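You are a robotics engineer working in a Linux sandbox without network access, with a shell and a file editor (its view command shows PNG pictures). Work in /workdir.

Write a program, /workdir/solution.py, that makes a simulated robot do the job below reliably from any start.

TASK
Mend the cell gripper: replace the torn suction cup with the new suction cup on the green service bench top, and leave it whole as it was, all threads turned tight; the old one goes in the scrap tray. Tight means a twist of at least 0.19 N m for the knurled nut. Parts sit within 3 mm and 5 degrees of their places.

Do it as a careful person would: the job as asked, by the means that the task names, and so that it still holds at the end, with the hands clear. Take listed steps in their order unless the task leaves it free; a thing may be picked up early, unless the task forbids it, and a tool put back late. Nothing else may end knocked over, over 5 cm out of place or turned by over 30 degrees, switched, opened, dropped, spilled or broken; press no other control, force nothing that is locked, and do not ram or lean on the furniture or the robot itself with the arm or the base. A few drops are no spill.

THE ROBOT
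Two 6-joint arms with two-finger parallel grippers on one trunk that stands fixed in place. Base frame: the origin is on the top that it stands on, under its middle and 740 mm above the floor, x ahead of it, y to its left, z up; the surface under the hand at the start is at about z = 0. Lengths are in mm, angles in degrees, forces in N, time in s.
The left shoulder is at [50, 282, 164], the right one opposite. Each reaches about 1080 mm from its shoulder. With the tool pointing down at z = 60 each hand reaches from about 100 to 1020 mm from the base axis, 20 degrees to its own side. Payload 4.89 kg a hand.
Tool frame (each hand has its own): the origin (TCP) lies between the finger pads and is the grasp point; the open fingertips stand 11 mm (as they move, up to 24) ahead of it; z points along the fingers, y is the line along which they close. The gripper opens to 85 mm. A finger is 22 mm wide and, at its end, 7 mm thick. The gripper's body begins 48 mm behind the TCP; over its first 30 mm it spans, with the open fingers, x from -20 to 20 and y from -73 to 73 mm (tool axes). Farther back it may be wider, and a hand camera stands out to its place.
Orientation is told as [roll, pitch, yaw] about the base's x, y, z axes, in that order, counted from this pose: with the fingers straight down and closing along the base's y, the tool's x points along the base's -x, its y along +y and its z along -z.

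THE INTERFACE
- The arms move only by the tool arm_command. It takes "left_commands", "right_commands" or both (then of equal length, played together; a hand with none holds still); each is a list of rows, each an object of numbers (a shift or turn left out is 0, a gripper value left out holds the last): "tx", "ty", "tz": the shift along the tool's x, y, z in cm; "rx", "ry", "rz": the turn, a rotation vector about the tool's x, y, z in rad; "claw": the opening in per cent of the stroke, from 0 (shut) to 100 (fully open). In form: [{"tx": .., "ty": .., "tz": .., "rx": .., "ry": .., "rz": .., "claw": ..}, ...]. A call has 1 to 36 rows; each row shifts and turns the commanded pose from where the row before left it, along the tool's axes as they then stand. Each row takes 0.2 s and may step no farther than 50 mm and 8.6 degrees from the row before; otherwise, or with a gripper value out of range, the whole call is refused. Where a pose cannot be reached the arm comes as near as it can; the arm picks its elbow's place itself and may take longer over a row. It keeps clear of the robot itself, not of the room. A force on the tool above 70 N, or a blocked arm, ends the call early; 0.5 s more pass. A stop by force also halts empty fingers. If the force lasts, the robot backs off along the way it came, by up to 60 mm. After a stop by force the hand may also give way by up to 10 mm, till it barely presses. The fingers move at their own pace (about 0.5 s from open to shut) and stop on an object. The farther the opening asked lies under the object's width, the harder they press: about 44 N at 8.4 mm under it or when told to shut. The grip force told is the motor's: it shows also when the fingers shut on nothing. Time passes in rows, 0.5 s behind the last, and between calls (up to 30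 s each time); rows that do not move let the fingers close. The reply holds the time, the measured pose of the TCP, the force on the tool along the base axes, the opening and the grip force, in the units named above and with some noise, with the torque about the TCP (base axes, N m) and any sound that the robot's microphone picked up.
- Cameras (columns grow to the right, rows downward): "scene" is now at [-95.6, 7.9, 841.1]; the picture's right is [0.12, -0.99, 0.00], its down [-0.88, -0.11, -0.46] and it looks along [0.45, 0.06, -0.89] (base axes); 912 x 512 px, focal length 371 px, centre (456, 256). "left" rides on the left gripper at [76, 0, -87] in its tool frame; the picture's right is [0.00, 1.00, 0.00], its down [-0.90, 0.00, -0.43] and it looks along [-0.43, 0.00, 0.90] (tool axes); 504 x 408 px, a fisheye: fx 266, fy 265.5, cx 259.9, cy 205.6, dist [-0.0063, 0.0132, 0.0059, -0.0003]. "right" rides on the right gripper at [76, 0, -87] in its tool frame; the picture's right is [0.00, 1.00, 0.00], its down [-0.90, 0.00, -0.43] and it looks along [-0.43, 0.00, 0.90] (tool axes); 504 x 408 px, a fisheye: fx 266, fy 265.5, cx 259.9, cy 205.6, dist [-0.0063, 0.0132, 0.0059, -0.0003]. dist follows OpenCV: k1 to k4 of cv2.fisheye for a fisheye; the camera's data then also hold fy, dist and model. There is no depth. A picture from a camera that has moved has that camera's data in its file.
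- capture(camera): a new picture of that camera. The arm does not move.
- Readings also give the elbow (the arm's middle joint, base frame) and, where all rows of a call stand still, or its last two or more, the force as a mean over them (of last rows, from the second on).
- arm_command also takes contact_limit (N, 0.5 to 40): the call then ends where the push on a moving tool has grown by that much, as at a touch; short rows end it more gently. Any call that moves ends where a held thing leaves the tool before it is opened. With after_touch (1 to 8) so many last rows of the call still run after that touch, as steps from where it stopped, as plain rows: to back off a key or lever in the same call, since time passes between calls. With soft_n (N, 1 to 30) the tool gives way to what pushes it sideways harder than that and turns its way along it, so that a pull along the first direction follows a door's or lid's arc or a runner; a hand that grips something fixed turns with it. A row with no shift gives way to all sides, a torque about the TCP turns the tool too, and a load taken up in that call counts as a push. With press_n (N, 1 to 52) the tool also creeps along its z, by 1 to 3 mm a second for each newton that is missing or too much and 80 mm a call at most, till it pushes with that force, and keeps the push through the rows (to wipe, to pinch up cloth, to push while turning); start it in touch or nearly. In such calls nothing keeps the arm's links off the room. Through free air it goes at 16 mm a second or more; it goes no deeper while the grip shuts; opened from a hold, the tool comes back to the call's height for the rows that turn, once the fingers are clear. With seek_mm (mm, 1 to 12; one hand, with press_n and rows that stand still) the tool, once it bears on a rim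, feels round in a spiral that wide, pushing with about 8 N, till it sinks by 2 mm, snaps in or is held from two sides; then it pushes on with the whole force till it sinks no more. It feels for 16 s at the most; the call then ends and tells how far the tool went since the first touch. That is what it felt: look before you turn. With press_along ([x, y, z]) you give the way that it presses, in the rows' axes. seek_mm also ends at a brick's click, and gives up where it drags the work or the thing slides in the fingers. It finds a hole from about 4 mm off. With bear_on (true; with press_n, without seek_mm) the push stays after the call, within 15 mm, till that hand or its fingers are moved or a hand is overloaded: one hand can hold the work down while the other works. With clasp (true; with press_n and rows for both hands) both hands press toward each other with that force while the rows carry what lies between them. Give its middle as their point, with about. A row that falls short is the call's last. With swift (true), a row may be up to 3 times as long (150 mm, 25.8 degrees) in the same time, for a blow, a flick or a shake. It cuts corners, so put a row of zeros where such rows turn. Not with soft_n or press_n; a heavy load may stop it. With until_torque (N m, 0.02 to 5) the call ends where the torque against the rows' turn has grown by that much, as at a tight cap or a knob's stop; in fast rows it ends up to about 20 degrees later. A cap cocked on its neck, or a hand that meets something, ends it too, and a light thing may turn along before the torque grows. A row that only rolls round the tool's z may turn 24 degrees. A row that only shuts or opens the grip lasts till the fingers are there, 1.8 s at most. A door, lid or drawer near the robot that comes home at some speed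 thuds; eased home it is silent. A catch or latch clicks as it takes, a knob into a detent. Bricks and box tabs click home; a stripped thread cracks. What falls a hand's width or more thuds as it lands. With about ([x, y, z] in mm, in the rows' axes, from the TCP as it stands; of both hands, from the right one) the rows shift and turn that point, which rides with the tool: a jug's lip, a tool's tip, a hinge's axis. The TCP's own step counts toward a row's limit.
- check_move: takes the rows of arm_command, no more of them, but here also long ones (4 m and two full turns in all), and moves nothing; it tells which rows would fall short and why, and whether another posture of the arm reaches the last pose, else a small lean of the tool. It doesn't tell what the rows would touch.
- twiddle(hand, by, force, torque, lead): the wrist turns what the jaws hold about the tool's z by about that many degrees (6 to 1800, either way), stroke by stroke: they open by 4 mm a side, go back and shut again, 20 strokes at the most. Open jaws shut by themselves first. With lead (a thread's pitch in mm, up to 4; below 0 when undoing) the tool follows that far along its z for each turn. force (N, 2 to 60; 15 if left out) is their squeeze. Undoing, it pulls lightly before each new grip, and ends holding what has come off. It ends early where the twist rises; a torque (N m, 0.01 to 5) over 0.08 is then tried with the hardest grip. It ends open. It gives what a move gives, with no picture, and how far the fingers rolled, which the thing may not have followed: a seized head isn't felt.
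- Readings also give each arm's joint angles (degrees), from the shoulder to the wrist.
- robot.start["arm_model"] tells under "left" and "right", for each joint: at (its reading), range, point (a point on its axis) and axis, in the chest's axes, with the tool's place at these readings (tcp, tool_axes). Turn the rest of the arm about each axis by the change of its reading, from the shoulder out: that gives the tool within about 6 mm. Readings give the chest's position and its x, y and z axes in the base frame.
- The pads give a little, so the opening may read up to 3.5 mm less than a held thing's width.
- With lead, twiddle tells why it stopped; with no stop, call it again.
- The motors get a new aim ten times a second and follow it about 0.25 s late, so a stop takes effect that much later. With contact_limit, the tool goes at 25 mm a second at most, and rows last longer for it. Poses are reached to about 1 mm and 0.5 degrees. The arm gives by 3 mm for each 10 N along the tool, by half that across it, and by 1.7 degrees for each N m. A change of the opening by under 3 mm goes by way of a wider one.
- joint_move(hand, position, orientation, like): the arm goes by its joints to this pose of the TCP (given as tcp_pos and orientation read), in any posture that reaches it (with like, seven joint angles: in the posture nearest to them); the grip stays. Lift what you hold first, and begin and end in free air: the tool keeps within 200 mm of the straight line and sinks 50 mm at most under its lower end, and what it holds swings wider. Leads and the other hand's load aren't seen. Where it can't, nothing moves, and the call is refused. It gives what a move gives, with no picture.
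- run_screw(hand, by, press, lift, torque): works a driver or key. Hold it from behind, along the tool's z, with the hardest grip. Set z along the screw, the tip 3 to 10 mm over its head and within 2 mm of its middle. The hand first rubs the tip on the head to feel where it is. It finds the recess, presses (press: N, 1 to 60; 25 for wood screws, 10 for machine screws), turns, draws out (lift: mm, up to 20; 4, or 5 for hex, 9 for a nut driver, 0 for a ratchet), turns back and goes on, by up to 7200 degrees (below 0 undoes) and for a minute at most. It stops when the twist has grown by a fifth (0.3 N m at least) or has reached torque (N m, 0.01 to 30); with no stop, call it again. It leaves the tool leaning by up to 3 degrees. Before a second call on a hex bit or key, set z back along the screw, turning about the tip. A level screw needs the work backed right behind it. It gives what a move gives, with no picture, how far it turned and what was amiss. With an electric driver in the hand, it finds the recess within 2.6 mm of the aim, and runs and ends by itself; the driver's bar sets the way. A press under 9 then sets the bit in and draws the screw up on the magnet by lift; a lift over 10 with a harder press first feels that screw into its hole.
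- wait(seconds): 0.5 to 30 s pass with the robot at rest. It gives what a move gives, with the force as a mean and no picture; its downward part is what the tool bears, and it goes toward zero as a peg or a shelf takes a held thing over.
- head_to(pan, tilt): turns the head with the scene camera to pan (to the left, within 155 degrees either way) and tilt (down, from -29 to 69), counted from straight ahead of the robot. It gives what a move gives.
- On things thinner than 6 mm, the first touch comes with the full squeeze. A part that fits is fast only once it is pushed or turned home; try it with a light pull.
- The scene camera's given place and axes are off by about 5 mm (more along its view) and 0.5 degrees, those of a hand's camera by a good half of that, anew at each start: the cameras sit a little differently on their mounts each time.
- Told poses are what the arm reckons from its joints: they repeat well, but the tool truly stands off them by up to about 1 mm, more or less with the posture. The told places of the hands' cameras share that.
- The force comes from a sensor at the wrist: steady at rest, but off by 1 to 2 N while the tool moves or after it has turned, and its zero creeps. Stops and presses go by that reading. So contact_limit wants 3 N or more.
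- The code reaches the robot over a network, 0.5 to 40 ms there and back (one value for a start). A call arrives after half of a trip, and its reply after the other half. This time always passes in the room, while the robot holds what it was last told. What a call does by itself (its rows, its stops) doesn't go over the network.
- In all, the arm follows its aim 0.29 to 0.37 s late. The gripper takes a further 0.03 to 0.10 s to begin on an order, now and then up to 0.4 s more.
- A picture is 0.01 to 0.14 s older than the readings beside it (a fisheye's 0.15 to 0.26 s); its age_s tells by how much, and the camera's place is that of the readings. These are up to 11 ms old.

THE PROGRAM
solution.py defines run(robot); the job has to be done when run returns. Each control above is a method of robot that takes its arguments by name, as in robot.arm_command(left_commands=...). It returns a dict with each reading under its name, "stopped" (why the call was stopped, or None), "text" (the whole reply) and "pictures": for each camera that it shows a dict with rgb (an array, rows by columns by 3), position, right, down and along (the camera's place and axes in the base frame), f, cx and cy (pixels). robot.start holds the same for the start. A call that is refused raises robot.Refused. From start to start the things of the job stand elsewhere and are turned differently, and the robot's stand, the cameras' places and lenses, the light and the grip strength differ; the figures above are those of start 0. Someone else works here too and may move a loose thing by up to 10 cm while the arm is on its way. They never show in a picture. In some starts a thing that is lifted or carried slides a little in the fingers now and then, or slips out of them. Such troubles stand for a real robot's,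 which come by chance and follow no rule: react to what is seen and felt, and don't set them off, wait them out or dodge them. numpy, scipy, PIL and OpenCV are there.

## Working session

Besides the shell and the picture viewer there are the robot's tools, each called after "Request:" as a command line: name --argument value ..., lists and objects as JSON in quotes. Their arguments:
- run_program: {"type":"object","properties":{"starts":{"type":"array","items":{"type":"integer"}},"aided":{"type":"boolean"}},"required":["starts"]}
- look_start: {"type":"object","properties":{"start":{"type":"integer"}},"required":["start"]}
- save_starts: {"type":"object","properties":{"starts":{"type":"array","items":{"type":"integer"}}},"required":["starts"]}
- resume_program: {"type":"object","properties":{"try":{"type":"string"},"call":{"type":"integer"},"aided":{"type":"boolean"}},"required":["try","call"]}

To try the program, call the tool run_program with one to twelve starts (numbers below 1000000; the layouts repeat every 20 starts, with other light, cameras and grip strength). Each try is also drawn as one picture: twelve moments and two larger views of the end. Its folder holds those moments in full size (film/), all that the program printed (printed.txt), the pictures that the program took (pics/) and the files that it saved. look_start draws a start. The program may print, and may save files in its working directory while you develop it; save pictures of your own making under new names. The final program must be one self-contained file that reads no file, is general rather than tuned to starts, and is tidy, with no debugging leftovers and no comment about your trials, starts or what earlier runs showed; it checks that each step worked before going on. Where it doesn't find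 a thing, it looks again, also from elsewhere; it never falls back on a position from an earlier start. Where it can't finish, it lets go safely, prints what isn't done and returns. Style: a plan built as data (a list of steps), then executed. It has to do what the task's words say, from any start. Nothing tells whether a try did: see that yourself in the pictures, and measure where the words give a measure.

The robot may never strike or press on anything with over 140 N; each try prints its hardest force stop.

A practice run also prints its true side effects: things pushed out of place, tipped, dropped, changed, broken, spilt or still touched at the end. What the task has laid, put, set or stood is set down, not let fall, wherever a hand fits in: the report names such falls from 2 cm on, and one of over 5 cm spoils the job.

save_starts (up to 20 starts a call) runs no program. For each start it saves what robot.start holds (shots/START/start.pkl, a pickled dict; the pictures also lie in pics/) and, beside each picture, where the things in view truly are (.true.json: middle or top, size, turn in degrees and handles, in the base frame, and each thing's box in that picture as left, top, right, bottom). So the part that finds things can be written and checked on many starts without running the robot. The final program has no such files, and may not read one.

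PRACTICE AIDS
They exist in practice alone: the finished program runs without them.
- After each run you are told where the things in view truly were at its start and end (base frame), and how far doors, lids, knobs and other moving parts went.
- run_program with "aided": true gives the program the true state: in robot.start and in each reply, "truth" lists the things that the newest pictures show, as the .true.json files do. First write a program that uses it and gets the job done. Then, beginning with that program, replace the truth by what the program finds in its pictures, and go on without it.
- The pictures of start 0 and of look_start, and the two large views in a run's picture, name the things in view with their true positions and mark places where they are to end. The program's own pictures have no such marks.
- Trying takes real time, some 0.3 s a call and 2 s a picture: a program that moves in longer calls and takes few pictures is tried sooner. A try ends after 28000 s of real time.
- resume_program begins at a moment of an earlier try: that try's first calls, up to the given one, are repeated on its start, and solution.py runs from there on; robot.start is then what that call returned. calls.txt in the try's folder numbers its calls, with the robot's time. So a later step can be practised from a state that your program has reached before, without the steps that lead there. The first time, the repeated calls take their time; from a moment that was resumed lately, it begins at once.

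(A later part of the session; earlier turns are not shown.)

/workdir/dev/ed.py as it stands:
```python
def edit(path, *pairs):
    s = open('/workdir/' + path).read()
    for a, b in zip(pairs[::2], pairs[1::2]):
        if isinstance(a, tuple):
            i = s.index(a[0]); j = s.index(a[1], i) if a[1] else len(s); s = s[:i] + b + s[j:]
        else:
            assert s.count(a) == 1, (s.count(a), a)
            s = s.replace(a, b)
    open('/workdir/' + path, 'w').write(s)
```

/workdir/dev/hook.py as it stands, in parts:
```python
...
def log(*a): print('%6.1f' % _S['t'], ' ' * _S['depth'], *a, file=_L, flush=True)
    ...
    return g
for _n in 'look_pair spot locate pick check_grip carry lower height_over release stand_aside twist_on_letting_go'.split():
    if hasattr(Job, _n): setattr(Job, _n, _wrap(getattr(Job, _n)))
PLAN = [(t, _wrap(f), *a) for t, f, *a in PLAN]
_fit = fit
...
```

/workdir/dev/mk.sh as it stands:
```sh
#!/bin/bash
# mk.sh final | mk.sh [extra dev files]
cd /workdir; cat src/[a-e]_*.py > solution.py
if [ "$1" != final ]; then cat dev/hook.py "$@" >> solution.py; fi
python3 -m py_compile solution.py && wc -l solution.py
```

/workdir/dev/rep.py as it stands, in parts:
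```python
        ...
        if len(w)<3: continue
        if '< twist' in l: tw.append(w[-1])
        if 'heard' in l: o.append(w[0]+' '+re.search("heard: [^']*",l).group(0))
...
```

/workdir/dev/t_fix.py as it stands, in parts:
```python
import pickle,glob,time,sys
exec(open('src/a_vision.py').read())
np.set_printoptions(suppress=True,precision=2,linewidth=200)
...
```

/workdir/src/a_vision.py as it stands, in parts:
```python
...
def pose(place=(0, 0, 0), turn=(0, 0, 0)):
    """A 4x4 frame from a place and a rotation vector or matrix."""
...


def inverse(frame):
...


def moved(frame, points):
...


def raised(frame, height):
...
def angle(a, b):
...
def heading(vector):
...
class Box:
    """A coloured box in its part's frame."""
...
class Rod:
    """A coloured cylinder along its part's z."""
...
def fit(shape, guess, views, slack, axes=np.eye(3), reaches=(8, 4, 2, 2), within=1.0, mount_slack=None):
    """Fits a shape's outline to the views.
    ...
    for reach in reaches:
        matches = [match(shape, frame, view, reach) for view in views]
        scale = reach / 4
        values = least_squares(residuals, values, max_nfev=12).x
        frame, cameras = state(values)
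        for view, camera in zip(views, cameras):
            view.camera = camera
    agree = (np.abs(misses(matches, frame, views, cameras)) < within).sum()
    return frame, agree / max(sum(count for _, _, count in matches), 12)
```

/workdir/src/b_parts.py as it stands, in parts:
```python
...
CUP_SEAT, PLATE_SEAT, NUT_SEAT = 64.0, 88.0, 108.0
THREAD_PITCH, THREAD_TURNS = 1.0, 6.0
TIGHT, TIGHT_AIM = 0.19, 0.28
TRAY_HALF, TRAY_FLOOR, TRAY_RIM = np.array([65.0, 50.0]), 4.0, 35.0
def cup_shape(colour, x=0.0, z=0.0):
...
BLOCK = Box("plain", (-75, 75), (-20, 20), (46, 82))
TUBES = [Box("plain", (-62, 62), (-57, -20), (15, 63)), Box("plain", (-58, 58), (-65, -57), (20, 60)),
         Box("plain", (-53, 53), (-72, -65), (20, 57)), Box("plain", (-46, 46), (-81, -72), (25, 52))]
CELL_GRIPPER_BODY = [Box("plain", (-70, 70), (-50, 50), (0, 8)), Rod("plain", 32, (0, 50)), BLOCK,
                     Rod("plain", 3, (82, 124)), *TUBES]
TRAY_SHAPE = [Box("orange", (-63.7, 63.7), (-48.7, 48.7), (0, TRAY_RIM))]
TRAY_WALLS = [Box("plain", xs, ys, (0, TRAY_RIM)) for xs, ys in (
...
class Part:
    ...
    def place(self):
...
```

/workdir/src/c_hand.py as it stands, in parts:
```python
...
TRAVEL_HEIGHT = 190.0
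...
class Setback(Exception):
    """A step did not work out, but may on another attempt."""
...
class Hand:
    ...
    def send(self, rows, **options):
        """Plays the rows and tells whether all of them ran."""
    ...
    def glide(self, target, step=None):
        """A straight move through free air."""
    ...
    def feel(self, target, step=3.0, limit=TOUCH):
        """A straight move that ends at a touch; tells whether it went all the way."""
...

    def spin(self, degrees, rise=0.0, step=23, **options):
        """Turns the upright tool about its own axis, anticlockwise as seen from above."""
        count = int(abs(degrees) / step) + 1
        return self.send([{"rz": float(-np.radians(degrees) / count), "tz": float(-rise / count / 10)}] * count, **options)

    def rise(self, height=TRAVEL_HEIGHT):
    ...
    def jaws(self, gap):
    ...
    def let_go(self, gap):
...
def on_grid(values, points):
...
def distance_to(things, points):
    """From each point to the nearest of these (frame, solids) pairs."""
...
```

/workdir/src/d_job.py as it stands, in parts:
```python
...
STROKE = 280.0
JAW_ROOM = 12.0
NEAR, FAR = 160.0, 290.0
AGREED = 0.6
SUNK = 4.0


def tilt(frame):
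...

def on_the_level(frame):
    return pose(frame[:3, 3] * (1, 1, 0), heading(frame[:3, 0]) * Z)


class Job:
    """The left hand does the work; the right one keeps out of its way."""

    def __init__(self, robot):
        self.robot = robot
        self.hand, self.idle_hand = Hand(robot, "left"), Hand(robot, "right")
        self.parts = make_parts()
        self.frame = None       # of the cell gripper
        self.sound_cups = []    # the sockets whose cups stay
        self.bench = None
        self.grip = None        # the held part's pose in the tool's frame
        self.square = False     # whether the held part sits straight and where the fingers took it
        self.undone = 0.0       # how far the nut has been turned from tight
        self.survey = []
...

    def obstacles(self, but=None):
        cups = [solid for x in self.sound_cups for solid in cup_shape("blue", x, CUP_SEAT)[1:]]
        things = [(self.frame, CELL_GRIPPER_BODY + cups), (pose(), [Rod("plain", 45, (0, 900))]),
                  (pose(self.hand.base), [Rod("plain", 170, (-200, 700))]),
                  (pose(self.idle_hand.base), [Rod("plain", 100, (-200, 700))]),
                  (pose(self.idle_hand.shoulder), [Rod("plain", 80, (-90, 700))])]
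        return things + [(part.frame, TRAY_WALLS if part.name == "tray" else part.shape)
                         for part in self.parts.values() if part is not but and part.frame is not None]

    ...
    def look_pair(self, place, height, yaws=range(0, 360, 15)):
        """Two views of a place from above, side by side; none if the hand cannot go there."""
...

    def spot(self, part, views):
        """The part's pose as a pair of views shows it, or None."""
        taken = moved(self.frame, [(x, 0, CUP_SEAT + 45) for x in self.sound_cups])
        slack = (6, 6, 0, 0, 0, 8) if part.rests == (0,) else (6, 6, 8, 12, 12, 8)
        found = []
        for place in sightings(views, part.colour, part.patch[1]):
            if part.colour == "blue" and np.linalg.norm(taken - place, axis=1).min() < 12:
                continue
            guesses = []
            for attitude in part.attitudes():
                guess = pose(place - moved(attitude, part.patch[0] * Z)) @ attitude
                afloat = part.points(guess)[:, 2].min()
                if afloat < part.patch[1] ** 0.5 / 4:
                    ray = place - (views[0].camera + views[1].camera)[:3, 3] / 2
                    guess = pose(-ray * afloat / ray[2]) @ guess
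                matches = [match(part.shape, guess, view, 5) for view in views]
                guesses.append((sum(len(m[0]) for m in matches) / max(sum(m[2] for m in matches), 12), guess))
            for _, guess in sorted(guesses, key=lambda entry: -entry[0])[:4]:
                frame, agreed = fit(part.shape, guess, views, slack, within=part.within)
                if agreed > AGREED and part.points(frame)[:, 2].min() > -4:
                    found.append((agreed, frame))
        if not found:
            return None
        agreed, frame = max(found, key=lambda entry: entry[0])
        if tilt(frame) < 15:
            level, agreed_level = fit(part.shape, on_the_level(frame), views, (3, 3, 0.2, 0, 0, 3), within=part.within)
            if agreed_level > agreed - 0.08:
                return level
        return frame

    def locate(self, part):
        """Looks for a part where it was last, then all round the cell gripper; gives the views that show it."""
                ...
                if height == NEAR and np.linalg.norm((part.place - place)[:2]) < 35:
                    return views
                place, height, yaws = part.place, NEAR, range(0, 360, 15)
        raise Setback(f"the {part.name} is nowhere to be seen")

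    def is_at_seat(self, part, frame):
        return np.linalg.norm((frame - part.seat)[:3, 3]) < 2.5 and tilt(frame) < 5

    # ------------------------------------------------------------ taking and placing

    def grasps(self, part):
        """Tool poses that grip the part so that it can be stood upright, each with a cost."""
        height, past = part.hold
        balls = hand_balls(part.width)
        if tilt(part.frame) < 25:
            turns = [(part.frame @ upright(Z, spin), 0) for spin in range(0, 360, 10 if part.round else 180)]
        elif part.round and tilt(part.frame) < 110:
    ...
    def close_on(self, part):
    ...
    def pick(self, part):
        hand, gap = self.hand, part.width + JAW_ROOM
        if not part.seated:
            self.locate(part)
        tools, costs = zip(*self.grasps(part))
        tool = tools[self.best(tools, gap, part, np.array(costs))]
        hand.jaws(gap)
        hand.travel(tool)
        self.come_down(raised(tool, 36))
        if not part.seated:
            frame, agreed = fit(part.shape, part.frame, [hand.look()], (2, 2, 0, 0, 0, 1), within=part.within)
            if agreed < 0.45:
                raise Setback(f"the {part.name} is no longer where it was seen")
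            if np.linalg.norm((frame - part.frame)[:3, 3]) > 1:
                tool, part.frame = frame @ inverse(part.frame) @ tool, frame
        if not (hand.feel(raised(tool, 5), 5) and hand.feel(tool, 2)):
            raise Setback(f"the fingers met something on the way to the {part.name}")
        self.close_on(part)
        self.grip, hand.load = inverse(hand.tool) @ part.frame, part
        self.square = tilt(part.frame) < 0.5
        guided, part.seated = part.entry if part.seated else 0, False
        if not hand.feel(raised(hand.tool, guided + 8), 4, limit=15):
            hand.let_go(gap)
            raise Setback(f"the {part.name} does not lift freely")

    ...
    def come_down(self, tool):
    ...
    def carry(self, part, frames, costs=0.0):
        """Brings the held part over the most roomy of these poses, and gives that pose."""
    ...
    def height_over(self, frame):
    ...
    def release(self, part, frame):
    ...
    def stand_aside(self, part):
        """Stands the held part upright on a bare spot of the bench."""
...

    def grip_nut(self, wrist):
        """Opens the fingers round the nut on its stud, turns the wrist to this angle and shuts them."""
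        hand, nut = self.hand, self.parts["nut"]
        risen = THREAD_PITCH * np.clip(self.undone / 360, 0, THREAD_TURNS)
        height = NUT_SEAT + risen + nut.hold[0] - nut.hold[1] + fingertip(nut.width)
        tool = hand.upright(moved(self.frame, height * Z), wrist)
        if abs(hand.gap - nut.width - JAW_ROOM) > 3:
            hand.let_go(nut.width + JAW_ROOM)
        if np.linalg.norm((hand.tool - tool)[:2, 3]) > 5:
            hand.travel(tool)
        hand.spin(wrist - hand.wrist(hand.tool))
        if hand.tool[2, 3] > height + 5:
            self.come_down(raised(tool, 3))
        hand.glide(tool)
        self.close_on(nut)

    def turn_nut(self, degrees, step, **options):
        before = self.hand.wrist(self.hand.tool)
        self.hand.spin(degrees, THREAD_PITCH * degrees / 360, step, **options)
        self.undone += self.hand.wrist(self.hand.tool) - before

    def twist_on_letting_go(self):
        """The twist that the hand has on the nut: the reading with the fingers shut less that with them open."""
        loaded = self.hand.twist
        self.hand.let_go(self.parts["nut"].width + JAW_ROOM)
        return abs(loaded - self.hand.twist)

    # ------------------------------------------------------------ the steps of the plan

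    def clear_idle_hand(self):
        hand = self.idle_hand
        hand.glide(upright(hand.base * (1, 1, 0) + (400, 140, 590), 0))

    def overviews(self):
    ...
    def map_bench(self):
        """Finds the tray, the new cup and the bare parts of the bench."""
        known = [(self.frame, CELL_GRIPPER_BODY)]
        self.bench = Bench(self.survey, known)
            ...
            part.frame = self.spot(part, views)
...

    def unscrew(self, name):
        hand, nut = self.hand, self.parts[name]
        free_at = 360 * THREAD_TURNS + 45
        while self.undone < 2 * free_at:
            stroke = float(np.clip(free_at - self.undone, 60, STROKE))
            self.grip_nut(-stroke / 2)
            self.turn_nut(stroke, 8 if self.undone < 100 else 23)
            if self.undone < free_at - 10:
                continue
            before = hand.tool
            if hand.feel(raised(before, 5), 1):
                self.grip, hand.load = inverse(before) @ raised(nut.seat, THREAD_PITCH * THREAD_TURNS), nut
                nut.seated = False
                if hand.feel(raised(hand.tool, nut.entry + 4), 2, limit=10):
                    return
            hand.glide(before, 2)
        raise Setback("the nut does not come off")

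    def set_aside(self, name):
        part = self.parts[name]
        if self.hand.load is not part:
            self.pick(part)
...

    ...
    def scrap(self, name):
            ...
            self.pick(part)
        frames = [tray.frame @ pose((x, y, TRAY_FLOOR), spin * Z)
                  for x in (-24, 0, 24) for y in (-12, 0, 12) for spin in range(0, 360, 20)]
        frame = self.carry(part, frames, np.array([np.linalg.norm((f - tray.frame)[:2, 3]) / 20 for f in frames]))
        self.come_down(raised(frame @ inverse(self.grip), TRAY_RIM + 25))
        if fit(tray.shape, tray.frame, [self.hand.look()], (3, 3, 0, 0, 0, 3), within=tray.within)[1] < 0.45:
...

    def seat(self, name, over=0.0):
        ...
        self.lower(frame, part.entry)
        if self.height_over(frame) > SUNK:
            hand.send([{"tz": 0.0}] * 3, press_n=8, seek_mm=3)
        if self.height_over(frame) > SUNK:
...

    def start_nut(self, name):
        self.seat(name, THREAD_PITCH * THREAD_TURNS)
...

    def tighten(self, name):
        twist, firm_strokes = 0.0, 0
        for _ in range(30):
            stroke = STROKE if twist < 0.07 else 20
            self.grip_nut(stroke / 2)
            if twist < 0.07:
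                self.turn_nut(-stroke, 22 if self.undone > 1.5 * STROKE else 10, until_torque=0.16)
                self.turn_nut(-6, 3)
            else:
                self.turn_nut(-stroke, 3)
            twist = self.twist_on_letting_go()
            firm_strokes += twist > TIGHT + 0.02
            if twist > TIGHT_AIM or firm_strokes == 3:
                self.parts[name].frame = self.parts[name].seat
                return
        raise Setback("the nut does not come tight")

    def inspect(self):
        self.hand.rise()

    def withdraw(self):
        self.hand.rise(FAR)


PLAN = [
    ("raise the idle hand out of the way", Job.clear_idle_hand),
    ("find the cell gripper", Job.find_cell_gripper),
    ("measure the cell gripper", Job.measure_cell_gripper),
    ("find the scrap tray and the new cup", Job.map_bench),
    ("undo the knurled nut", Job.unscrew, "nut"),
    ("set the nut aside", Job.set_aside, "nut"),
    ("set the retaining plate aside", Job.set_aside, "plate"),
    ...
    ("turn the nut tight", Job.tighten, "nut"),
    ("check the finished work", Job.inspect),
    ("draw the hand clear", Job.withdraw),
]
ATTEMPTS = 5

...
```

```bash
cd /workdir; cat > dev/e10.py <<'E'
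from ed import edit
edit('src/a_vision.py',
 "return frame, agree / max(sum(count for _, _, count in matches), 12)",
 "return frame, agree / sum(max(count, 12 * min(len(views), 2)) for _, _, count in matches)")
edit('src/b_parts.py', "TIGHT, TIGHT_AIM = 0.19, 0.28", "TIGHT, TIGHT_AIM = 0.19, 0.3",
 ('CELL_GRIPPER_BODY = ', 'TRAY_SHAPE'),
 '''BODY = [Box("plain", (-70, 70), (-50, 50), (0, 8)), Rod("plain", 32, (0, 50)), BLOCK, Rod("plain", 3, (82, 124))]
''')
edit('src/d_job.py',
 "SUNK = 4.0\n", "",
 ('    def obstacles(', '        return things + ['),
'''    def cell_gripper(self):
        """The solids of the cell gripper that stay where they are."""
        return BODY + [solid for x in self.sound_cups for solid in cup_shape("blue", x, CUP_SEAT)[1:]]

    def obstacles(self, but=None):
        things = [(self.frame, self.cell_gripper() + TUBES), (pose(), [Rod("plain", 45, (0, 900))]),
                  (pose(self.hand.base), [Rod("plain", 170, (-200, 700))]),
                  (pose(self.idle_hand.base), [Rod("plain", 100, (-200, 700))]),
                  (pose(self.idle_hand.shoulder), [Rod("plain", 80, (-90, 700))])]
''',
 ('    def spot(', '        slack = (6, 6, 0'),
'''    def may_lie(self, part, frame):
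        """Whether a part can be in this pose: over the bench, and neither in it nor in the cell gripper."""
        points = np.vstack([part.points(frame), moved(frame, part.patch[0] * Z)])
        depth = -min(points[:, 2].min(), distance_to([(self.frame, self.cell_gripper())], points).min())
        return depth < 4.5 and on_grid(self.bench.to_edge, points).max() > 0

    def spot(self, part, views):
        """The part's pose as a pair of views shows it, or None."""
''',
 '''            if part.colour == "blue" and np.linalg.norm(taken - place, axis=1).min() < 12:
                continue
''', '',
 "if agreed > AGREED and part.points(frame)[:, 2].min() > -4:", "if agreed > AGREED and self.may_lie(part, frame):",
 "        agreed, frame = max(found, key=lambda entry: entry[0])\n        if tilt(frame) < 15:",
 "        last = self.frame if part.frame is None else part.frame\n"
 "        agreed, frame = max(found, key=lambda entry: entry[0] - np.linalg.norm((entry[1] - last)[:3, 3]) / 1000)\n"
 "        if tilt(frame) < 15:",
 ('    def is_at_seat(', '    # ------------------------------------------------------------ taking'),
'''    def look_at_seats(self):
        across = heading(self.frame[:3, 1])
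        return self.look_pair(self.frame[:3, 3], TRAVEL_HEIGHT, (across, across + 180))

''',
 ('def on_the_level', 'class Job'),
'''def on_the_level(frame):
    return pose(frame[:3, 3] * (1, 1, 0), heading(frame[:3, 0]) * Z)


def is_in_place(part, frame, place):
    """Whether a part at this pose is within 3 mm and 5 degrees of the place."""
    change = inverse(place) @ frame
    shift = np.linalg.norm(moved(change, part.patch[0] * Z) - part.patch[0] * Z)
    return shift < 3 and tilt(change) < 5 and (part.round or abs(change[1, 0]) < np.radians(5))


def is_seen_in_place(part, place, views):
    frame, agreed = fit(part.shape, place, views, (3, 3, 3, 2, 2, 2))
    return agreed > 0.45 and is_in_place(part, frame, place)


''',
 '''        if not part.seated:
            self.locate(part)
        tools, costs''', '''        if not part.seated:
            self.locate(part)
            if is_in_place(part, part.frame, part.seat):
                part.frame, part.seated = part.seat, True
        tools, costs''',
 ('    def grip_nut(', '        hand, nut = self.hand'), '''    def straddle_nut(self, wrist):
        """Brings the open fingers round the nut on its stud, with the wrist at this angle."""
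''',
 "        hand.glide(tool)\n        self.close_on(nut)\n", "        hand.glide(tool)\n",
 ('    def turn_nut(', '    # ------------------------------------------------------------ the steps'),
'''    def turn_nut(self, degrees, step):
        before = self.hand.wrist(self.hand.tool)
        self.hand.spin(degrees, THREAD_PITCH * degrees / 360, step)
        self.undone += self.hand.wrist(self.hand.tool) - before

    def twist_gauge(self):
        """A function that gives the twist on the tool less the sensor's zero, which changes as the wrist turns."""
        hand, wrists, zeros = self.hand, np.linspace(-STROKE / 2, STROKE / 2, 8), []
        for wrist in wrists:
            self.straddle_nut(wrist)
            zeros.append(hand.twist)
        return lambda: hand.twist - np.interp(hand.wrist(hand.tool), wrists, zeros)

    def tightening_stroke(self, gauge):
        """Turns the nut on, slowly once it is snug, and gives the greatest twist that it took."""
        nut = self.parts["nut"]
        self.straddle_nut(STROKE / 2)
        zero, greatest, left = gauge(), 0.0, STROKE
        self.close_on(nut)
        while left > 0 and greatest < TIGHT_AIM:
            turn = min(left, 35 if greatest < 0.09 else 4)
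            self.turn_nut(-turn, 18)
            greatest = max(greatest, gauge() - zero)
            left = min(left, 60 if greatest > TIGHT else STROKE) - turn
        self.hand.let_go(nut.width + JAW_ROOM)
        return greatest - max(gauge() - zero, 0)

''',
 "known = [(self.frame, CELL_GRIPPER_BODY)]", "known = [(self.frame, BODY + TUBES)]",
 ('    def unscrew(', '    def set_aside('),
'''    def unscrew(self, name):
        """Turns the nut back till a light pull lifts it off the stud."""
        hand, nut = self.hand, self.parts[name]
        free_at = 360 * THREAD_TURNS + 45
        while nut.seated:
            if self.undone > 2 * free_at:
                raise Setback("the nut does not come off")
            stroke = float(np.clip(free_at - self.undone, 60, STROKE))
            self.straddle_nut(-stroke / 2)
            self.close_on(nut)
            self.turn_nut(stroke, 8 if self.undone < 100 else 23)
            if self.undone < free_at - 10:
                continue
            before = hand.tool
            if hand.feel(raised(before, 5), 1) and hand.feel(raised(before, nut.entry + 9), 2, limit=10):
                self.grip = inverse(before) @ raised(nut.seat, THREAD_PITCH * THREAD_TURNS)
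                hand.load, nut.seated = nut, False
            else:
                hand.glide(before, 2)

''',
 ('        frames = [tray.frame @ pose((x, y, TRAY_FLOOR)', '        self.come_down(raised(frame @ inverse(self.grip), TRAY_RIM'),
'''        points = part.points(part.frame)
        as_it_lay = pose(-np.append(points[:, :2].mean(0), points[:, 2].min())) @ part.frame
        frames, costs = zip(*[(tray.frame @ pose((x, y, TRAY_FLOOR), spin * Z) @ as_it_lay, np.hypot(x, y) / 20)
                              for x in (-24, 0, 24) for y in (-12, 0, 12) for spin in range(0, 360, 20)])
        frame = self.carry(part, frames, np.array(costs))
''',
 ('        if self.height_over(frame) > SUNK:\n            hand.send', '    def start_nut'),
'''        sunk = min(0.4 * part.entry, 7)
        if self.height_over(frame) > sunk:
            hand.send([{"tz": 0.0}] * 3, press_n=8, seek_mm=3)
        if self.height_over(frame) > sunk:
            self.square = False
            raise Setback(f"the {name} does not sink into its place")
        self.release(part, frame)
        part.seated = is_seen_in_place(part, frame, self.look_at_seats())
        if not part.seated:
            raise Setback(f"the {name} is not to be seen in its place")

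''',
 ('    def tighten(', 'PLAN = ['),
'''    def tighten(self, name):
        """Runs the nut down and turns it tight; one that binds early or never is taken off for a fresh start."""
        nut = self.parts[name]
        if not nut.seated:
            self.start_nut(name)
        gauge = self.twist_gauge()
        while self.undone > -720 and self.tightening_stroke(gauge) < 1.25 * TIGHT:
            pass
        if not -720 < self.undone < 540:
            self.undone = max(self.undone, 0)
            self.unscrew(name)
            self.square = False
            raise Setback("the nut does not run down its thread")
        nut.frame = nut.seat

    def inspect(self, *names):
        views = self.look_at_seats()
        for part in map(self.parts.get, names):
            if not is_seen_in_place(part, part.seat, views):
                raise Setback(f"the {part.name} is not to be seen in its place")

    def withdraw(self):
        """Sets down or lets go what the hand may hold, and draws it clear."""
        hand = self.hand
        if hand.load:
            self.stand_aside(hand.load)
        hand.jaws(min(hand.gap + JAW_ROOM, 85))
        hand.rise(FAR)


''',
 '("check the finished work", Job.inspect)', '("check the finished work", Job.inspect, "new cup", "plate", "nut")',
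 ('ATTEMPTS = 5', ''),
'''ATTEMPTS = 10


def attempt(job, title, action, *arguments):
    """Carries out one step of the plan, anew after each setback; tells whether it worked."""
    for _ in range(ATTEMPTS):
        try:
            action(job, *arguments)
            return True
        except (Setback, job.robot.Refused) as setback:
            print(f"{title}: {setback}")
    return False


def run(robot):
    job = Job(robot)
    for number, step in enumerate(PLAN):
        if not attempt(job, *step):
            attempt(job, *PLAN[-1])
            print("Not done:", "; ".join(title for title, *_ in PLAN[number:-1] or [step]))
            return
    print("The cell gripper is mended.")
''')
edit('src/c_hand.py', "def spin(self, degrees, rise=0.0, step=23, **options):", "def spin(self, degrees, rise=0.0, step=23):",
 '''        return self.send([{"rz": float(-np.radians(degrees) / count), "tz": float(-rise / count / 10)}] * count, **options)''',
 '''        self.send([{"rz": float(-np.radians(degrees) / count), "tz": float(-rise / count / 10)}] * count)''')
edit('dev/hook.py', "twist_on_letting_go", "tightening_stroke")
edit('dev/rep.py', "'< twist' in l", "'< tightening_stroke' in l", "tw[7:]", "tw[6:]")
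E
cd dev && python3 e10.py && cd .. && cat > dev/inj.py <<'E'


# dev: forced drops
import os as _os, random as _random
_start = int(_os.getcwd().split('start')[-1]) if 'start' in _os.getcwd() else None
_I = dict(load=None, left=None, rng=None)
def inject(r, name, k):
    j = _S['job']
    if j is None: return
    if _I['rng'] is None:
        _I['rng'] = _random.Random(str(r.start['left_tcp_pos']) + str(r.start['pictures']['scene']['rgb'].sum())); _I['n'] = {}
    rng = _I['rng']; part = j.hand.load
    if part is not _I['load']:
        _I['load'] = part; _I['left'] = None
        if part is not None and _I['n'].get(part.name, 0) < 1 and rng.random() < DROP.get(part.name, 0): _I['left'] = rng.uniform(10, 330)
    rows = k.get('left_commands')
    if _I['left'] is None or not rows or 'seek_mm' in k: return
    for i, row in enumerate(rows):
        _I['left'] -= 10 * np.linalg.norm([row.get(a, 0) for a in ('tx', 'ty', 'tz')])
        if _I['left'] < 0:
            if i: r.arm_command(**{**k, 'left_commands': rows[:i]})
            k['left_commands'] = rows[i:]
            l = r.arm_command(left_commands=[{'claw': (j.hand.gap + 9) / .85}, {'tz': 0.}, {'tz': 0.}]); r.arm_command(left_commands=[{'claw': 0}])
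            log('!! DROP', part.name, l['left_tcp_pos']); _I['left'] = None; _I['n'][part.name] = _I['n'].get(part.name, 0) + 1
            k['left_commands'] = [{'tz': 0.}] if r.wait(seconds=.5)['left_finger_gap'] < 5 else rows[i:]
            return
DROP = {'nut': .6, 'plate': .5, 'torn cup': 1, 'new cup': 1}
E
dev/mk.sh
```

```text
1229 solution.py
```

```bash
cd /workdir; cat > dev/e11.py <<'E'
from ed import edit
edit('src/d_job.py',
 ('def is_seen_in_place', 'class Job'), '',
 '''(across, across + 180))

''', '''(across, across + 180))

    def confirm(self, part, place, views):
        """Makes sure that a part sits in its place, by these views or else by a search for it."""
        frame, agreed = fit(part.shape, place, views, (3, 3, 3, 2, 2, 2))
        if agreed < 0.45 or not is_in_place(part, frame, place):
            self.locate(part)
            if not is_in_place(part, part.frame, place):
                raise Setback(f"the {part.name} does not sit in its place")
        part.frame, part.seated = place, True

''',
 ('        part.seated = is_seen_in_place', '    def start_nut'), '        self.confirm(part, frame, self.look_at_seats())\n\n',
 ('    def inspect(', '    def withdraw'),
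'''    def inspect(self, *names):
        """Checks the parts from the top down, as each hides some of the next."""
        views = self.look_at_seats()
        for part in map(self.parts.get, names):
            self.confirm(part, part.seat, views)
            for view in views:
                view.screens.append((part.seat, part.shape))

''',
 '"new cup", "plate", "nut"),', '"nut", "plate", "new cup"),')
E
cd dev && python3 e11.py && cd .. && dev/mk.sh
```

```text
1233 solution.py
```

Request:
run_program --starts '[0,3,14,18,19,15]' --aided true

```text
start 0: the program ran to its end; ended at 564 s after 432 calls; force stops 0; side effects: none; picture: runs/013_start0/film.png
truly, at the start (base frame, mm): suction cup middle [368.0, 59.0, 90.0], turned -90.0 degrees; suction cup middle [368.0, 80.0, 90.0], turned -90.0 degrees; suction cup middle [263.0, -11.0, 26.0], turned -177.0 degrees; suction cup middle [368.0, -37.0, 90.0], turned -90.0 degrees; retaining plate middle [368.0, 21.0, 98.0], turned -90.0 degrees; knurled nut middle [368.0, 21.0, 115.0], turned -90.0 degrees; torn suction cup middle [368.0, -17.0, 90.0], turned -90.0 degrees; grip scrap top [379.0, -137.0, 4.0], turned -99.0 degrees; scrap tray middle [379.0, -137.0, 18.0], turned -99.0 degrees
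truly, at the end (base frame, mm): suction cup middle [368.0, 59.0, 90.0], turned -90.0 degrees; suction cup middle [368.0, 79.0, 90.0], turned -90.0 degrees; suction cup middle [368.0, -17.0, 90.0], turned -177.0 degrees; suction cup middle [368.0, -38.0, 90.0], turned -90.0 degrees; retaining plate middle [369.0, 21.0, 98.0], turned -90.0 degrees; knurled nut middle [368.0, 21.0, 115.0], turned -116.0 degrees; torn suction cup middle [379.0, -138.0, 30.0], turned -89.0 degrees; grip scrap top [379.0, -137.0, 4.0], turned -99.0 degrees; scrap tray middle [379.0, -137.0, 18.0], turned -99.0 degrees
put the retaining plate back: the plate is no longer where it was seen
The cell gripper is mended.

start 3: the program ran to its end; ended at 514 s after 403 calls; force stops 0; side effects: none; picture: runs/013_start3/film.png
truly, at the start (base frame, mm): suction cup middle [318.0, 59.0, 90.0], turned -90.0 degrees; suction cup middle [318.0, 80.0, 90.0], turned -90.0 degrees; suction cup middle [448.0, 38.0, 26.0], turned 108.0 degrees; suction cup middle [318.0, -37.0, 90.0], turned -90.0 degrees; retaining plate middle [318.0, 21.0, 98.0], turned -90.0 degrees; knurled nut middle [318.0, 21.0, 115.0], turned -90.0 degrees; torn suction cup middle [318.0, -17.0, 90.0], turned -90.0 degrees; grip scrap top [318.0, -169.0, 4.0], turned -90.0 degrees; scrap tray middle [318.0, -169.0, 18.0], turned -90.0 degrees
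truly, at the end (base frame, mm): suction cup middle [318.0, 59.0, 90.0], turned -90.0 degrees; suction cup middle [318.0, 79.0, 90.0], turned -90.0 degrees; suction cup middle [318.0, -17.0, 90.0], turned 75.0 degrees; suction cup middle [318.0, -38.0, 90.0], turned -90.0 degrees; retaining plate middle [318.0, 21.0, 98.0], turned -90.0 degrees; knurled nut middle [318.0, 21.0, 115.0], turned -126.0 degrees; torn suction cup middle [320.0, -170.0, 30.0], turned -100.0 degrees; grip scrap top [318.0, -169.0, 4.0], turned -90.0 degrees; scrap tray middle [318.0, -169.0, 18.0], turned -90.0 degrees
The cell gripper is mended.

start 14: the program ran to its end; ended at 513 s after 405 calls; force stops 0; side effects: none; picture: runs/013_start14/film.png
truly, at the start (base frame, mm): suction cup middle [318.0, 9.0, 90.0], turned -90.0 degrees; suction cup middle [318.0, 30.0, 90.0], turned -90.0 degrees; suction cup middle [246.0, 88.0, 26.0], turned -140.0 degrees; suction cup middle [318.0, -87.0, 90.0], turned -90.0 degrees; retaining plate middle [318.0, -29.0, 98.0], turned -90.0 degrees; knurled nut middle [318.0, -29.0, 115.0], turned -90.0 degrees; torn suction cup middle [318.0, -67.0, 90.0], turned -90.0 degrees; grip scrap top [361.0, -165.0, 4.0], turned -165.0 degrees
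truly, at the end (base frame, mm): suction cup middle [318.0, 9.0, 90.0], turned -90.0 degrees; suction cup middle [318.0, 30.0, 90.0], turned -90.0 degrees; suction cup middle [318.0, -67.0, 90.0], turned -150.0 degrees; suction cup middle [318.0, -87.0, 90.0], turned -90.0 degrees; retaining plate middle [318.0, -30.0, 98.0], turned -90.0 degrees; knurled nut middle [318.0, -29.0, 115.0], turned -138.0 degrees; torn suction cup middle [362.0, -165.0, 30.0], turned -95.0 degrees; grip scrap top [361.0, -165.0, 4.0], turned -165.0 degrees; scrap tray middle [361.0, -165.0, 18.0], turned -165.0 degrees
The cell gripper is mended.

start 18: the program ran to its end; ended at 1501 s after 1351 calls; force stops 0; side effects: none; picture: runs/013_start18/film.png
truly, at the start (base frame, mm): suction cup middle [368.0, 9.0, 90.0], turned -90.0 degrees; suction cup middle [368.0, 30.0, 90.0], turned -90.0 degrees; suction cup middle [236.0, 108.0, 26.0], turned 47.0 degrees; suction cup middle [368.0, -87.0, 90.0], turned -90.0 degrees; retaining plate middle [368.0, -29.0, 98.0], turned -90.0 degrees; knurled nut middle [368.0, -29.0, 115.0], turned -90.0 degrees; torn suction cup middle [368.0, -67.0, 90.0], turned -90.0 degrees; grip scrap top [368.0, -219.0, 4.0], turned -90.0 degrees; scrap tray middle [368.0, -219.0, 18.0], turned -90.0 degrees
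truly, at the end (base frame, mm): suction cup middle [368.0, 9.0, 90.0], turned -90.0 degrees; suction cup middle [368.0, 30.0, 90.0], turned -90.0 degrees; suction cup middle [368.0, -67.0, 90.0], turned 26.0 degrees; suction cup middle [368.0, -87.0, 90.0], turned -90.0 degrees; retaining plate middle [369.0, -29.0, 98.0], turned -90.0 degrees; knurled nut middle [368.0, -28.0, 116.0], turned 13.0 degrees; torn suction cup middle [368.0, -219.0, 30.0], turned -100.0 degrees; grip scrap top [368.0, -219.0, 4.0], turned -90.0 degrees; scrap tray middle [368.0, -219.0, 18.0], turned -90.0 degrees
set the nut aside: the nut slipped out of the fingers
set the nut aside: the nut slipped out of the fingers
set the nut on its stud: the nut does not sit in its place
set the nut on its stud: the nut is nowhere to be seen
set the nut on its stud: the nut does not sit in its place
set the nut on its stud: the nut does not sit in its place
set the nut on its stud: the nut is nowhere to be seen
set the nut on its stud: the nut does not sit in its place
set the nut on its stud: the nut does not sit in its place
set the nut on its stud: the nut does not sit in its place
set the nut on its stud: the nut does not sit in its place
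set the nut on its stud: the nut does not sit in its place
Not done: set the nut on its stud; turn the nut tight; check the finished work

start 19: the program ran to its end; ended at 517 s after 407 calls; force stops 0; side effects: none; picture: runs/013_start19/film.png
truly, at the start (base frame, mm): suction cup middle [318.0, 59.0, 90.0], turned -90.0 degrees; suction cup middle [318.0, 80.0, 90.0], turned -90.0 degrees; suction cup middle [260.0, -42.0, 26.0], turned -4.0 degrees; suction cup middle [318.0, -37.0, 90.0], turned -90.0 degrees; retaining plate middle [318.0, 21.0, 98.0], turned -90.0 degrees; knurled nut middle [318.0, 21.0, 115.0], turned -90.0 degrees; torn suction cup middle [318.0, -17.0, 90.0], turned -90.0 degrees; grip scrap top [318.0, -169.0, 4.0], turned -90.0 degrees; scrap tray middle [318.0, -169.0, 18.0], turned -90.0 degrees
truly, at the end (base frame, mm): suction cup middle [318.0, 59.0, 90.0], turned -90.0 degrees; suction cup middle [318.0, 79.0, 90.0], turned -90.0 degrees; suction cup middle [318.0, -17.0, 90.0], turned 35.0 degrees; suction cup middle [318.0, -37.0, 90.0], turned -90.0 degrees; retaining plate middle [318.0, 20.0, 98.0], turned -90.0 degrees; knurled nut middle [318.0, 21.0, 115.0], turned -141.0 degrees; torn suction cup middle [319.0, -170.0, 30.0], turned -101.0 degrees; grip scrap top [318.0, -169.0, 4.0], turned -90.0 degrees; scrap tray middle [318.0, -169.0, 18.0], turned -90.0 degrees
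The cell gripper is mended.

start 15: the program ran to its end; ended at 530 s after 411 calls; force stops 0; side effects: none; picture: runs/013_start15/film.png
truly, at the start (base frame, mm): suction cup middle [268.0, 59.0, 90.0], turned -90.0 degrees; suction cup middle [268.0, 80.0, 90.0], turned -90.0 degrees; suction cup middle [165.0, -38.0, 26.0], turned -149.0 degrees; suction cup middle [268.0, -37.0, 90.0], turned -90.0 degrees; retaining plate middle [268.0, 21.0, 98.0], turned -90.0 degrees; knurled nut middle [268.0, 21.0, 115.0], turned -90.0 degrees; torn suction cup middle [268.0, -17.0, 90.0], turned -90.0 degrees; grip scrap top [253.0, -129.0, 4.0], turned 4.0 degrees
truly, at the end (base frame, mm): suction cup middle [268.0, 59.0, 90.0], turned -90.0 degrees; suction cup middle [268.0, 79.0, 90.0], turned -90.0 degrees; suction cup middle [268.0, -17.0, 90.0], turned 164.0 degrees; suction cup middle [268.0, -38.0, 90.0], turned -90.0 degrees; retaining plate middle [267.0, 21.0, 98.0], turned -90.0 degrees; knurled nut middle [268.0, 21.0, 115.0], turned -133.0 degrees; torn suction cup middle [254.0, -130.0, 30.0], turned -106.0 degrees; grip scrap top [253.0, -129.0, 4.0], turned 4.0 degrees; scrap tray middle [253.0, -129.0, 18.0], turned 4.0 degrees
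The cell gripper is mended.
```

```bash
cd /workdir; python3 dev/rep.py 013 | cut -c1-400; for s in 0 3 14 15 19; do grep -E "fit 2 \(3,3,3" runs/013_start$s/log.txt | sed -E 's/ +/ /g; s/fit 2 \(3,3,3,2,2,2\)//; s/yaw [-0-9.]+//' | tr '\n' ' '; echo; done; awk '/> start_nut/{f=1} f' runs/013_start18/log.txt | grep -E "fit 2 \(3,3,3|< spot|< height|!! conf|!! loc|PIC" | sed -E 's/ +/ /g; s/suct[^;]*; reta[^;]*;//; s/; torn.*//' | head -50
```

```text
013_start0 292.8 !! pick Setback('the plate is no longer where it was seen') END 563.6 tw 0.0253 0.374 pics 39
013_start3 END 514.0 tw 0.0362 0.3 pics 34
013_start14 END 513.2 tw 0.0465 0.334 pics 34
013_start15 END 529.8 tw 0.0485 0.3 pics 34
013_start18 148.9 !! stand_aside Setback('the nut slipped out of the fingers') 174.0 !! carry Setback('the nut slipped out of the fingers') h-4.2 h-4.0 h-6.7 h-6.7 653.8 !! start_nut Setback('the nut does not sit in its place') h-5.6 806.6 !! locate Setback('the nut is nowhere to be seen') h-7.0 h-7.0 880.3 !! start_nut Setback('the nut does not sit in its place') h-4.6 h7.1 994.6 seek h-9.6 1011.
013_start19 END 517.4 tw 0.0453 0.35 pics 34
 275.2  (<[368.2 -17.3 64.7] tilt 0.1 >,0.889)  352.9  (<[369.4 20.4 87.9] tilt 1.1 >,0.858)  398.6  (<[368.5 20.6 114.5] tilt 1.2 >,0.993)  561.3  (<[368.9 20.2 107.6] tilt 0.9 >,1)  561.3  (<[369.4 20.1 87.9] tilt 1.2 >,0.81)  561.3  (<[368.4 -17.5 64.3] tilt 0.4 >,0.946) 
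 268.4  (<[318.5 -16. 63.6] tilt 0.1 >,0.883)  318.1  (<[318.4 21.7 88.1] tilt 0.8 >,0.84)  361.9  (<[317.9 21.7 114.1] tilt 1.0 >,1)  511.8  (<[318.6 21.5 107.7] tilt 1.4 >,0.986)  511.8  (<[318.7 21.8 87.8] tilt 0.8 >,0.803)  511.8  (<[318.7 -16. 63.9] tilt 0.1 >,0.913) 
 268.9  (<[317.1 -67.5 64.4] tilt 0.1 >,0.903)  317.5  (<[317.6 -29.9 87.9] tilt 1.2 >,0.875)  360.8  (<[316.5 -29.1 114.1] tilt 1.3 >,0.986)  511.0  (<[317.2 -29.1 107.6] tilt 1.4 >,0.986)  511.0  (<[317.4 -29.7 87.7] tilt 0.9 >,0.836)  511.0  (<[317.3 -67.7 63.9] tilt 0.2 >,0.902) 
 274.3  (<[268.7 -16.5 64. ] tilt 0.3 >,0.895)  325.0  (<[268.2 21.2 87.8] tilt 0.6 >,0.869)  369.8  (<[268.5 21.5 114.5] tilt 0.5 >,0.965)  527.5  (<[268.9 20.9 107.8] tilt 0.7 >,1)  527.5  (<[268.1 20.8 87.7] tilt 1.2 >,0.853)  527.5  (<[268.6 -16.6 64.4] tilt 0.3 >,0.913) 
 268.9  (<[316.6 -15.9 64.6] tilt 0.4 >,0.876)  318.1  (<[316.8 20.7 88.4] tilt 0.9 >,0.85)  362.3  (<[317.2 21.6 114.4] tilt 0.5 >,0.972)  515.2  (<[317.3 21.1 108.1] tilt 0.2 >,0.986)  515.2  (<[317. 20.6 88.3] tilt 0.7 >,0.779)  515.2  (<[316.3 -16.1 63.5] tilt 0.5 >,0.902) 
 474.7 PIC v053  knur [217, 19, 8] t180 y144.0
 476.7 PIC v054  knur [217, 19, 8] t180 y144.0
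 476.7 < spot <[326.4 129. 12. ] tilt 40.0 yaw 56.0>
 481.9 PIC v055  knur [217, 19, 8] t180 y144.0
 484.0 PIC v056  knur [217, 19, 8] t180 y144.0
 489.4 PIC v057  knur [217, 19, 8] t180 y144.0
 491.5 PIC v058  knur [217, 19, 8] t180 y144.0
 496.6 PIC v059  knur [217, 19, 8] t180 y144.0
 498.7 PIC v060  knur [217, 19, 8] t180 y144.0
 498.7 < spot <[219.5 22.2 -0. ] tilt 0.0 yaw 14.2>
 503.8 PIC v061  knur [217, 19, 8] t180 y144.0
 505.9 PIC v062  knur [217, 19, 8] t180 y144.0
 510.5 PIC v063  knur [217, 19, 8] t180 y144.0
 512.6 PIC v064  knur [217, 19, 8] t180 y144.0
 512.6 < spot <[217.9 22.8 -0. ] tilt 0.0 yaw 22.3>
 516.7 PIC v065  knur [217, 19, 8] t180 y144.0
 518.7 PIC v066  knur [217, 19, 8] t180 y144.0
 518.7 < spot <[215.8 20.2 -4.2] tilt 1.7 yaw 2.1>
 529.0 PIC v067  knur [217, 19, 8] t180 y144.0
 544.7 PIC v068  knur [215, 21, 37] t178 y153.0
 549.6 < height_over -4.01
 557.7 PIC v069  knur [216, 19, 8] t180 y153.0
 559.7 PIC v070  knur [216, 19, 8] t180 y153.0
 565.4 PIC v071  knur [216, 19, 8] t180 y153.0
 567.4 PIC v072  knur [216, 19, 8] t180 y153.0
 572.1 PIC v073  knur [216, 19, 8] t180 y153.0
 574.1 PIC v074  knur [216, 19, 8] t180 y153.0
 574.1 < spot <[219.4 21.9 -0. ] tilt 0.0 yaw 11.5>
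 579.4 PIC v075  knur [216, 19, 8] t180 y153.0
 581.5 PIC v076  knur [216, 19, 8] t180 y153.0
 586.1 PIC v077  knur [216, 19, 8] t180 y153.0
 588.1 PIC v078  knur [216, 19, 8] t180 y153.0
 588.1 < spot <[217.9 23. -0. ] tilt 0.0 yaw 16.6>
 592.6 PIC v079  knur [216, 19, 8] t180 y153.0
 594.6 PIC v080  knur [216, 19, 8] t180 y153.0
 601.9 PIC v081  knur [216, 19, 8] t180 y153.0
 604.0 PIC v082  knur [216, 19, 8] t180 y153.0
 604.0 < spot <[214. 29.6 4. ] tilt 46.9 yaw 11.9>
 607.8 PIC v083  knur [216, 19, 8] t180 y153.0
 609.8 PIC v084  knur [216, 19, 8] t180 y153.0
 609.8 < spot <[215.4 20.3 -4.1] tilt 0.1 yaw 2.0>
 620.5 PIC v085  knur [216, 19, 8] t180 y153.0
 632.0 PIC v086  knur [368, -29, 159] t180 y160.0
 637.9 < height_over -6.74
 637.9 < height_over -6.74
 646.8 PIC v087  knur [368, -28, 116] t180 y156.0
 648.8 PIC v088  knur [368, -28, 116] t180 y156.0
 648.8 fit 2 (3,3,3,2,2,2) (<[366.7 -27. 103.1] tilt 1.4 yaw 9.8>,1)
 651.7 PIC v089  knur [368, -28, 116] t180 y156.0
 653.8 PIC v090  knur [368, -28, 116] t180 y156.0
```

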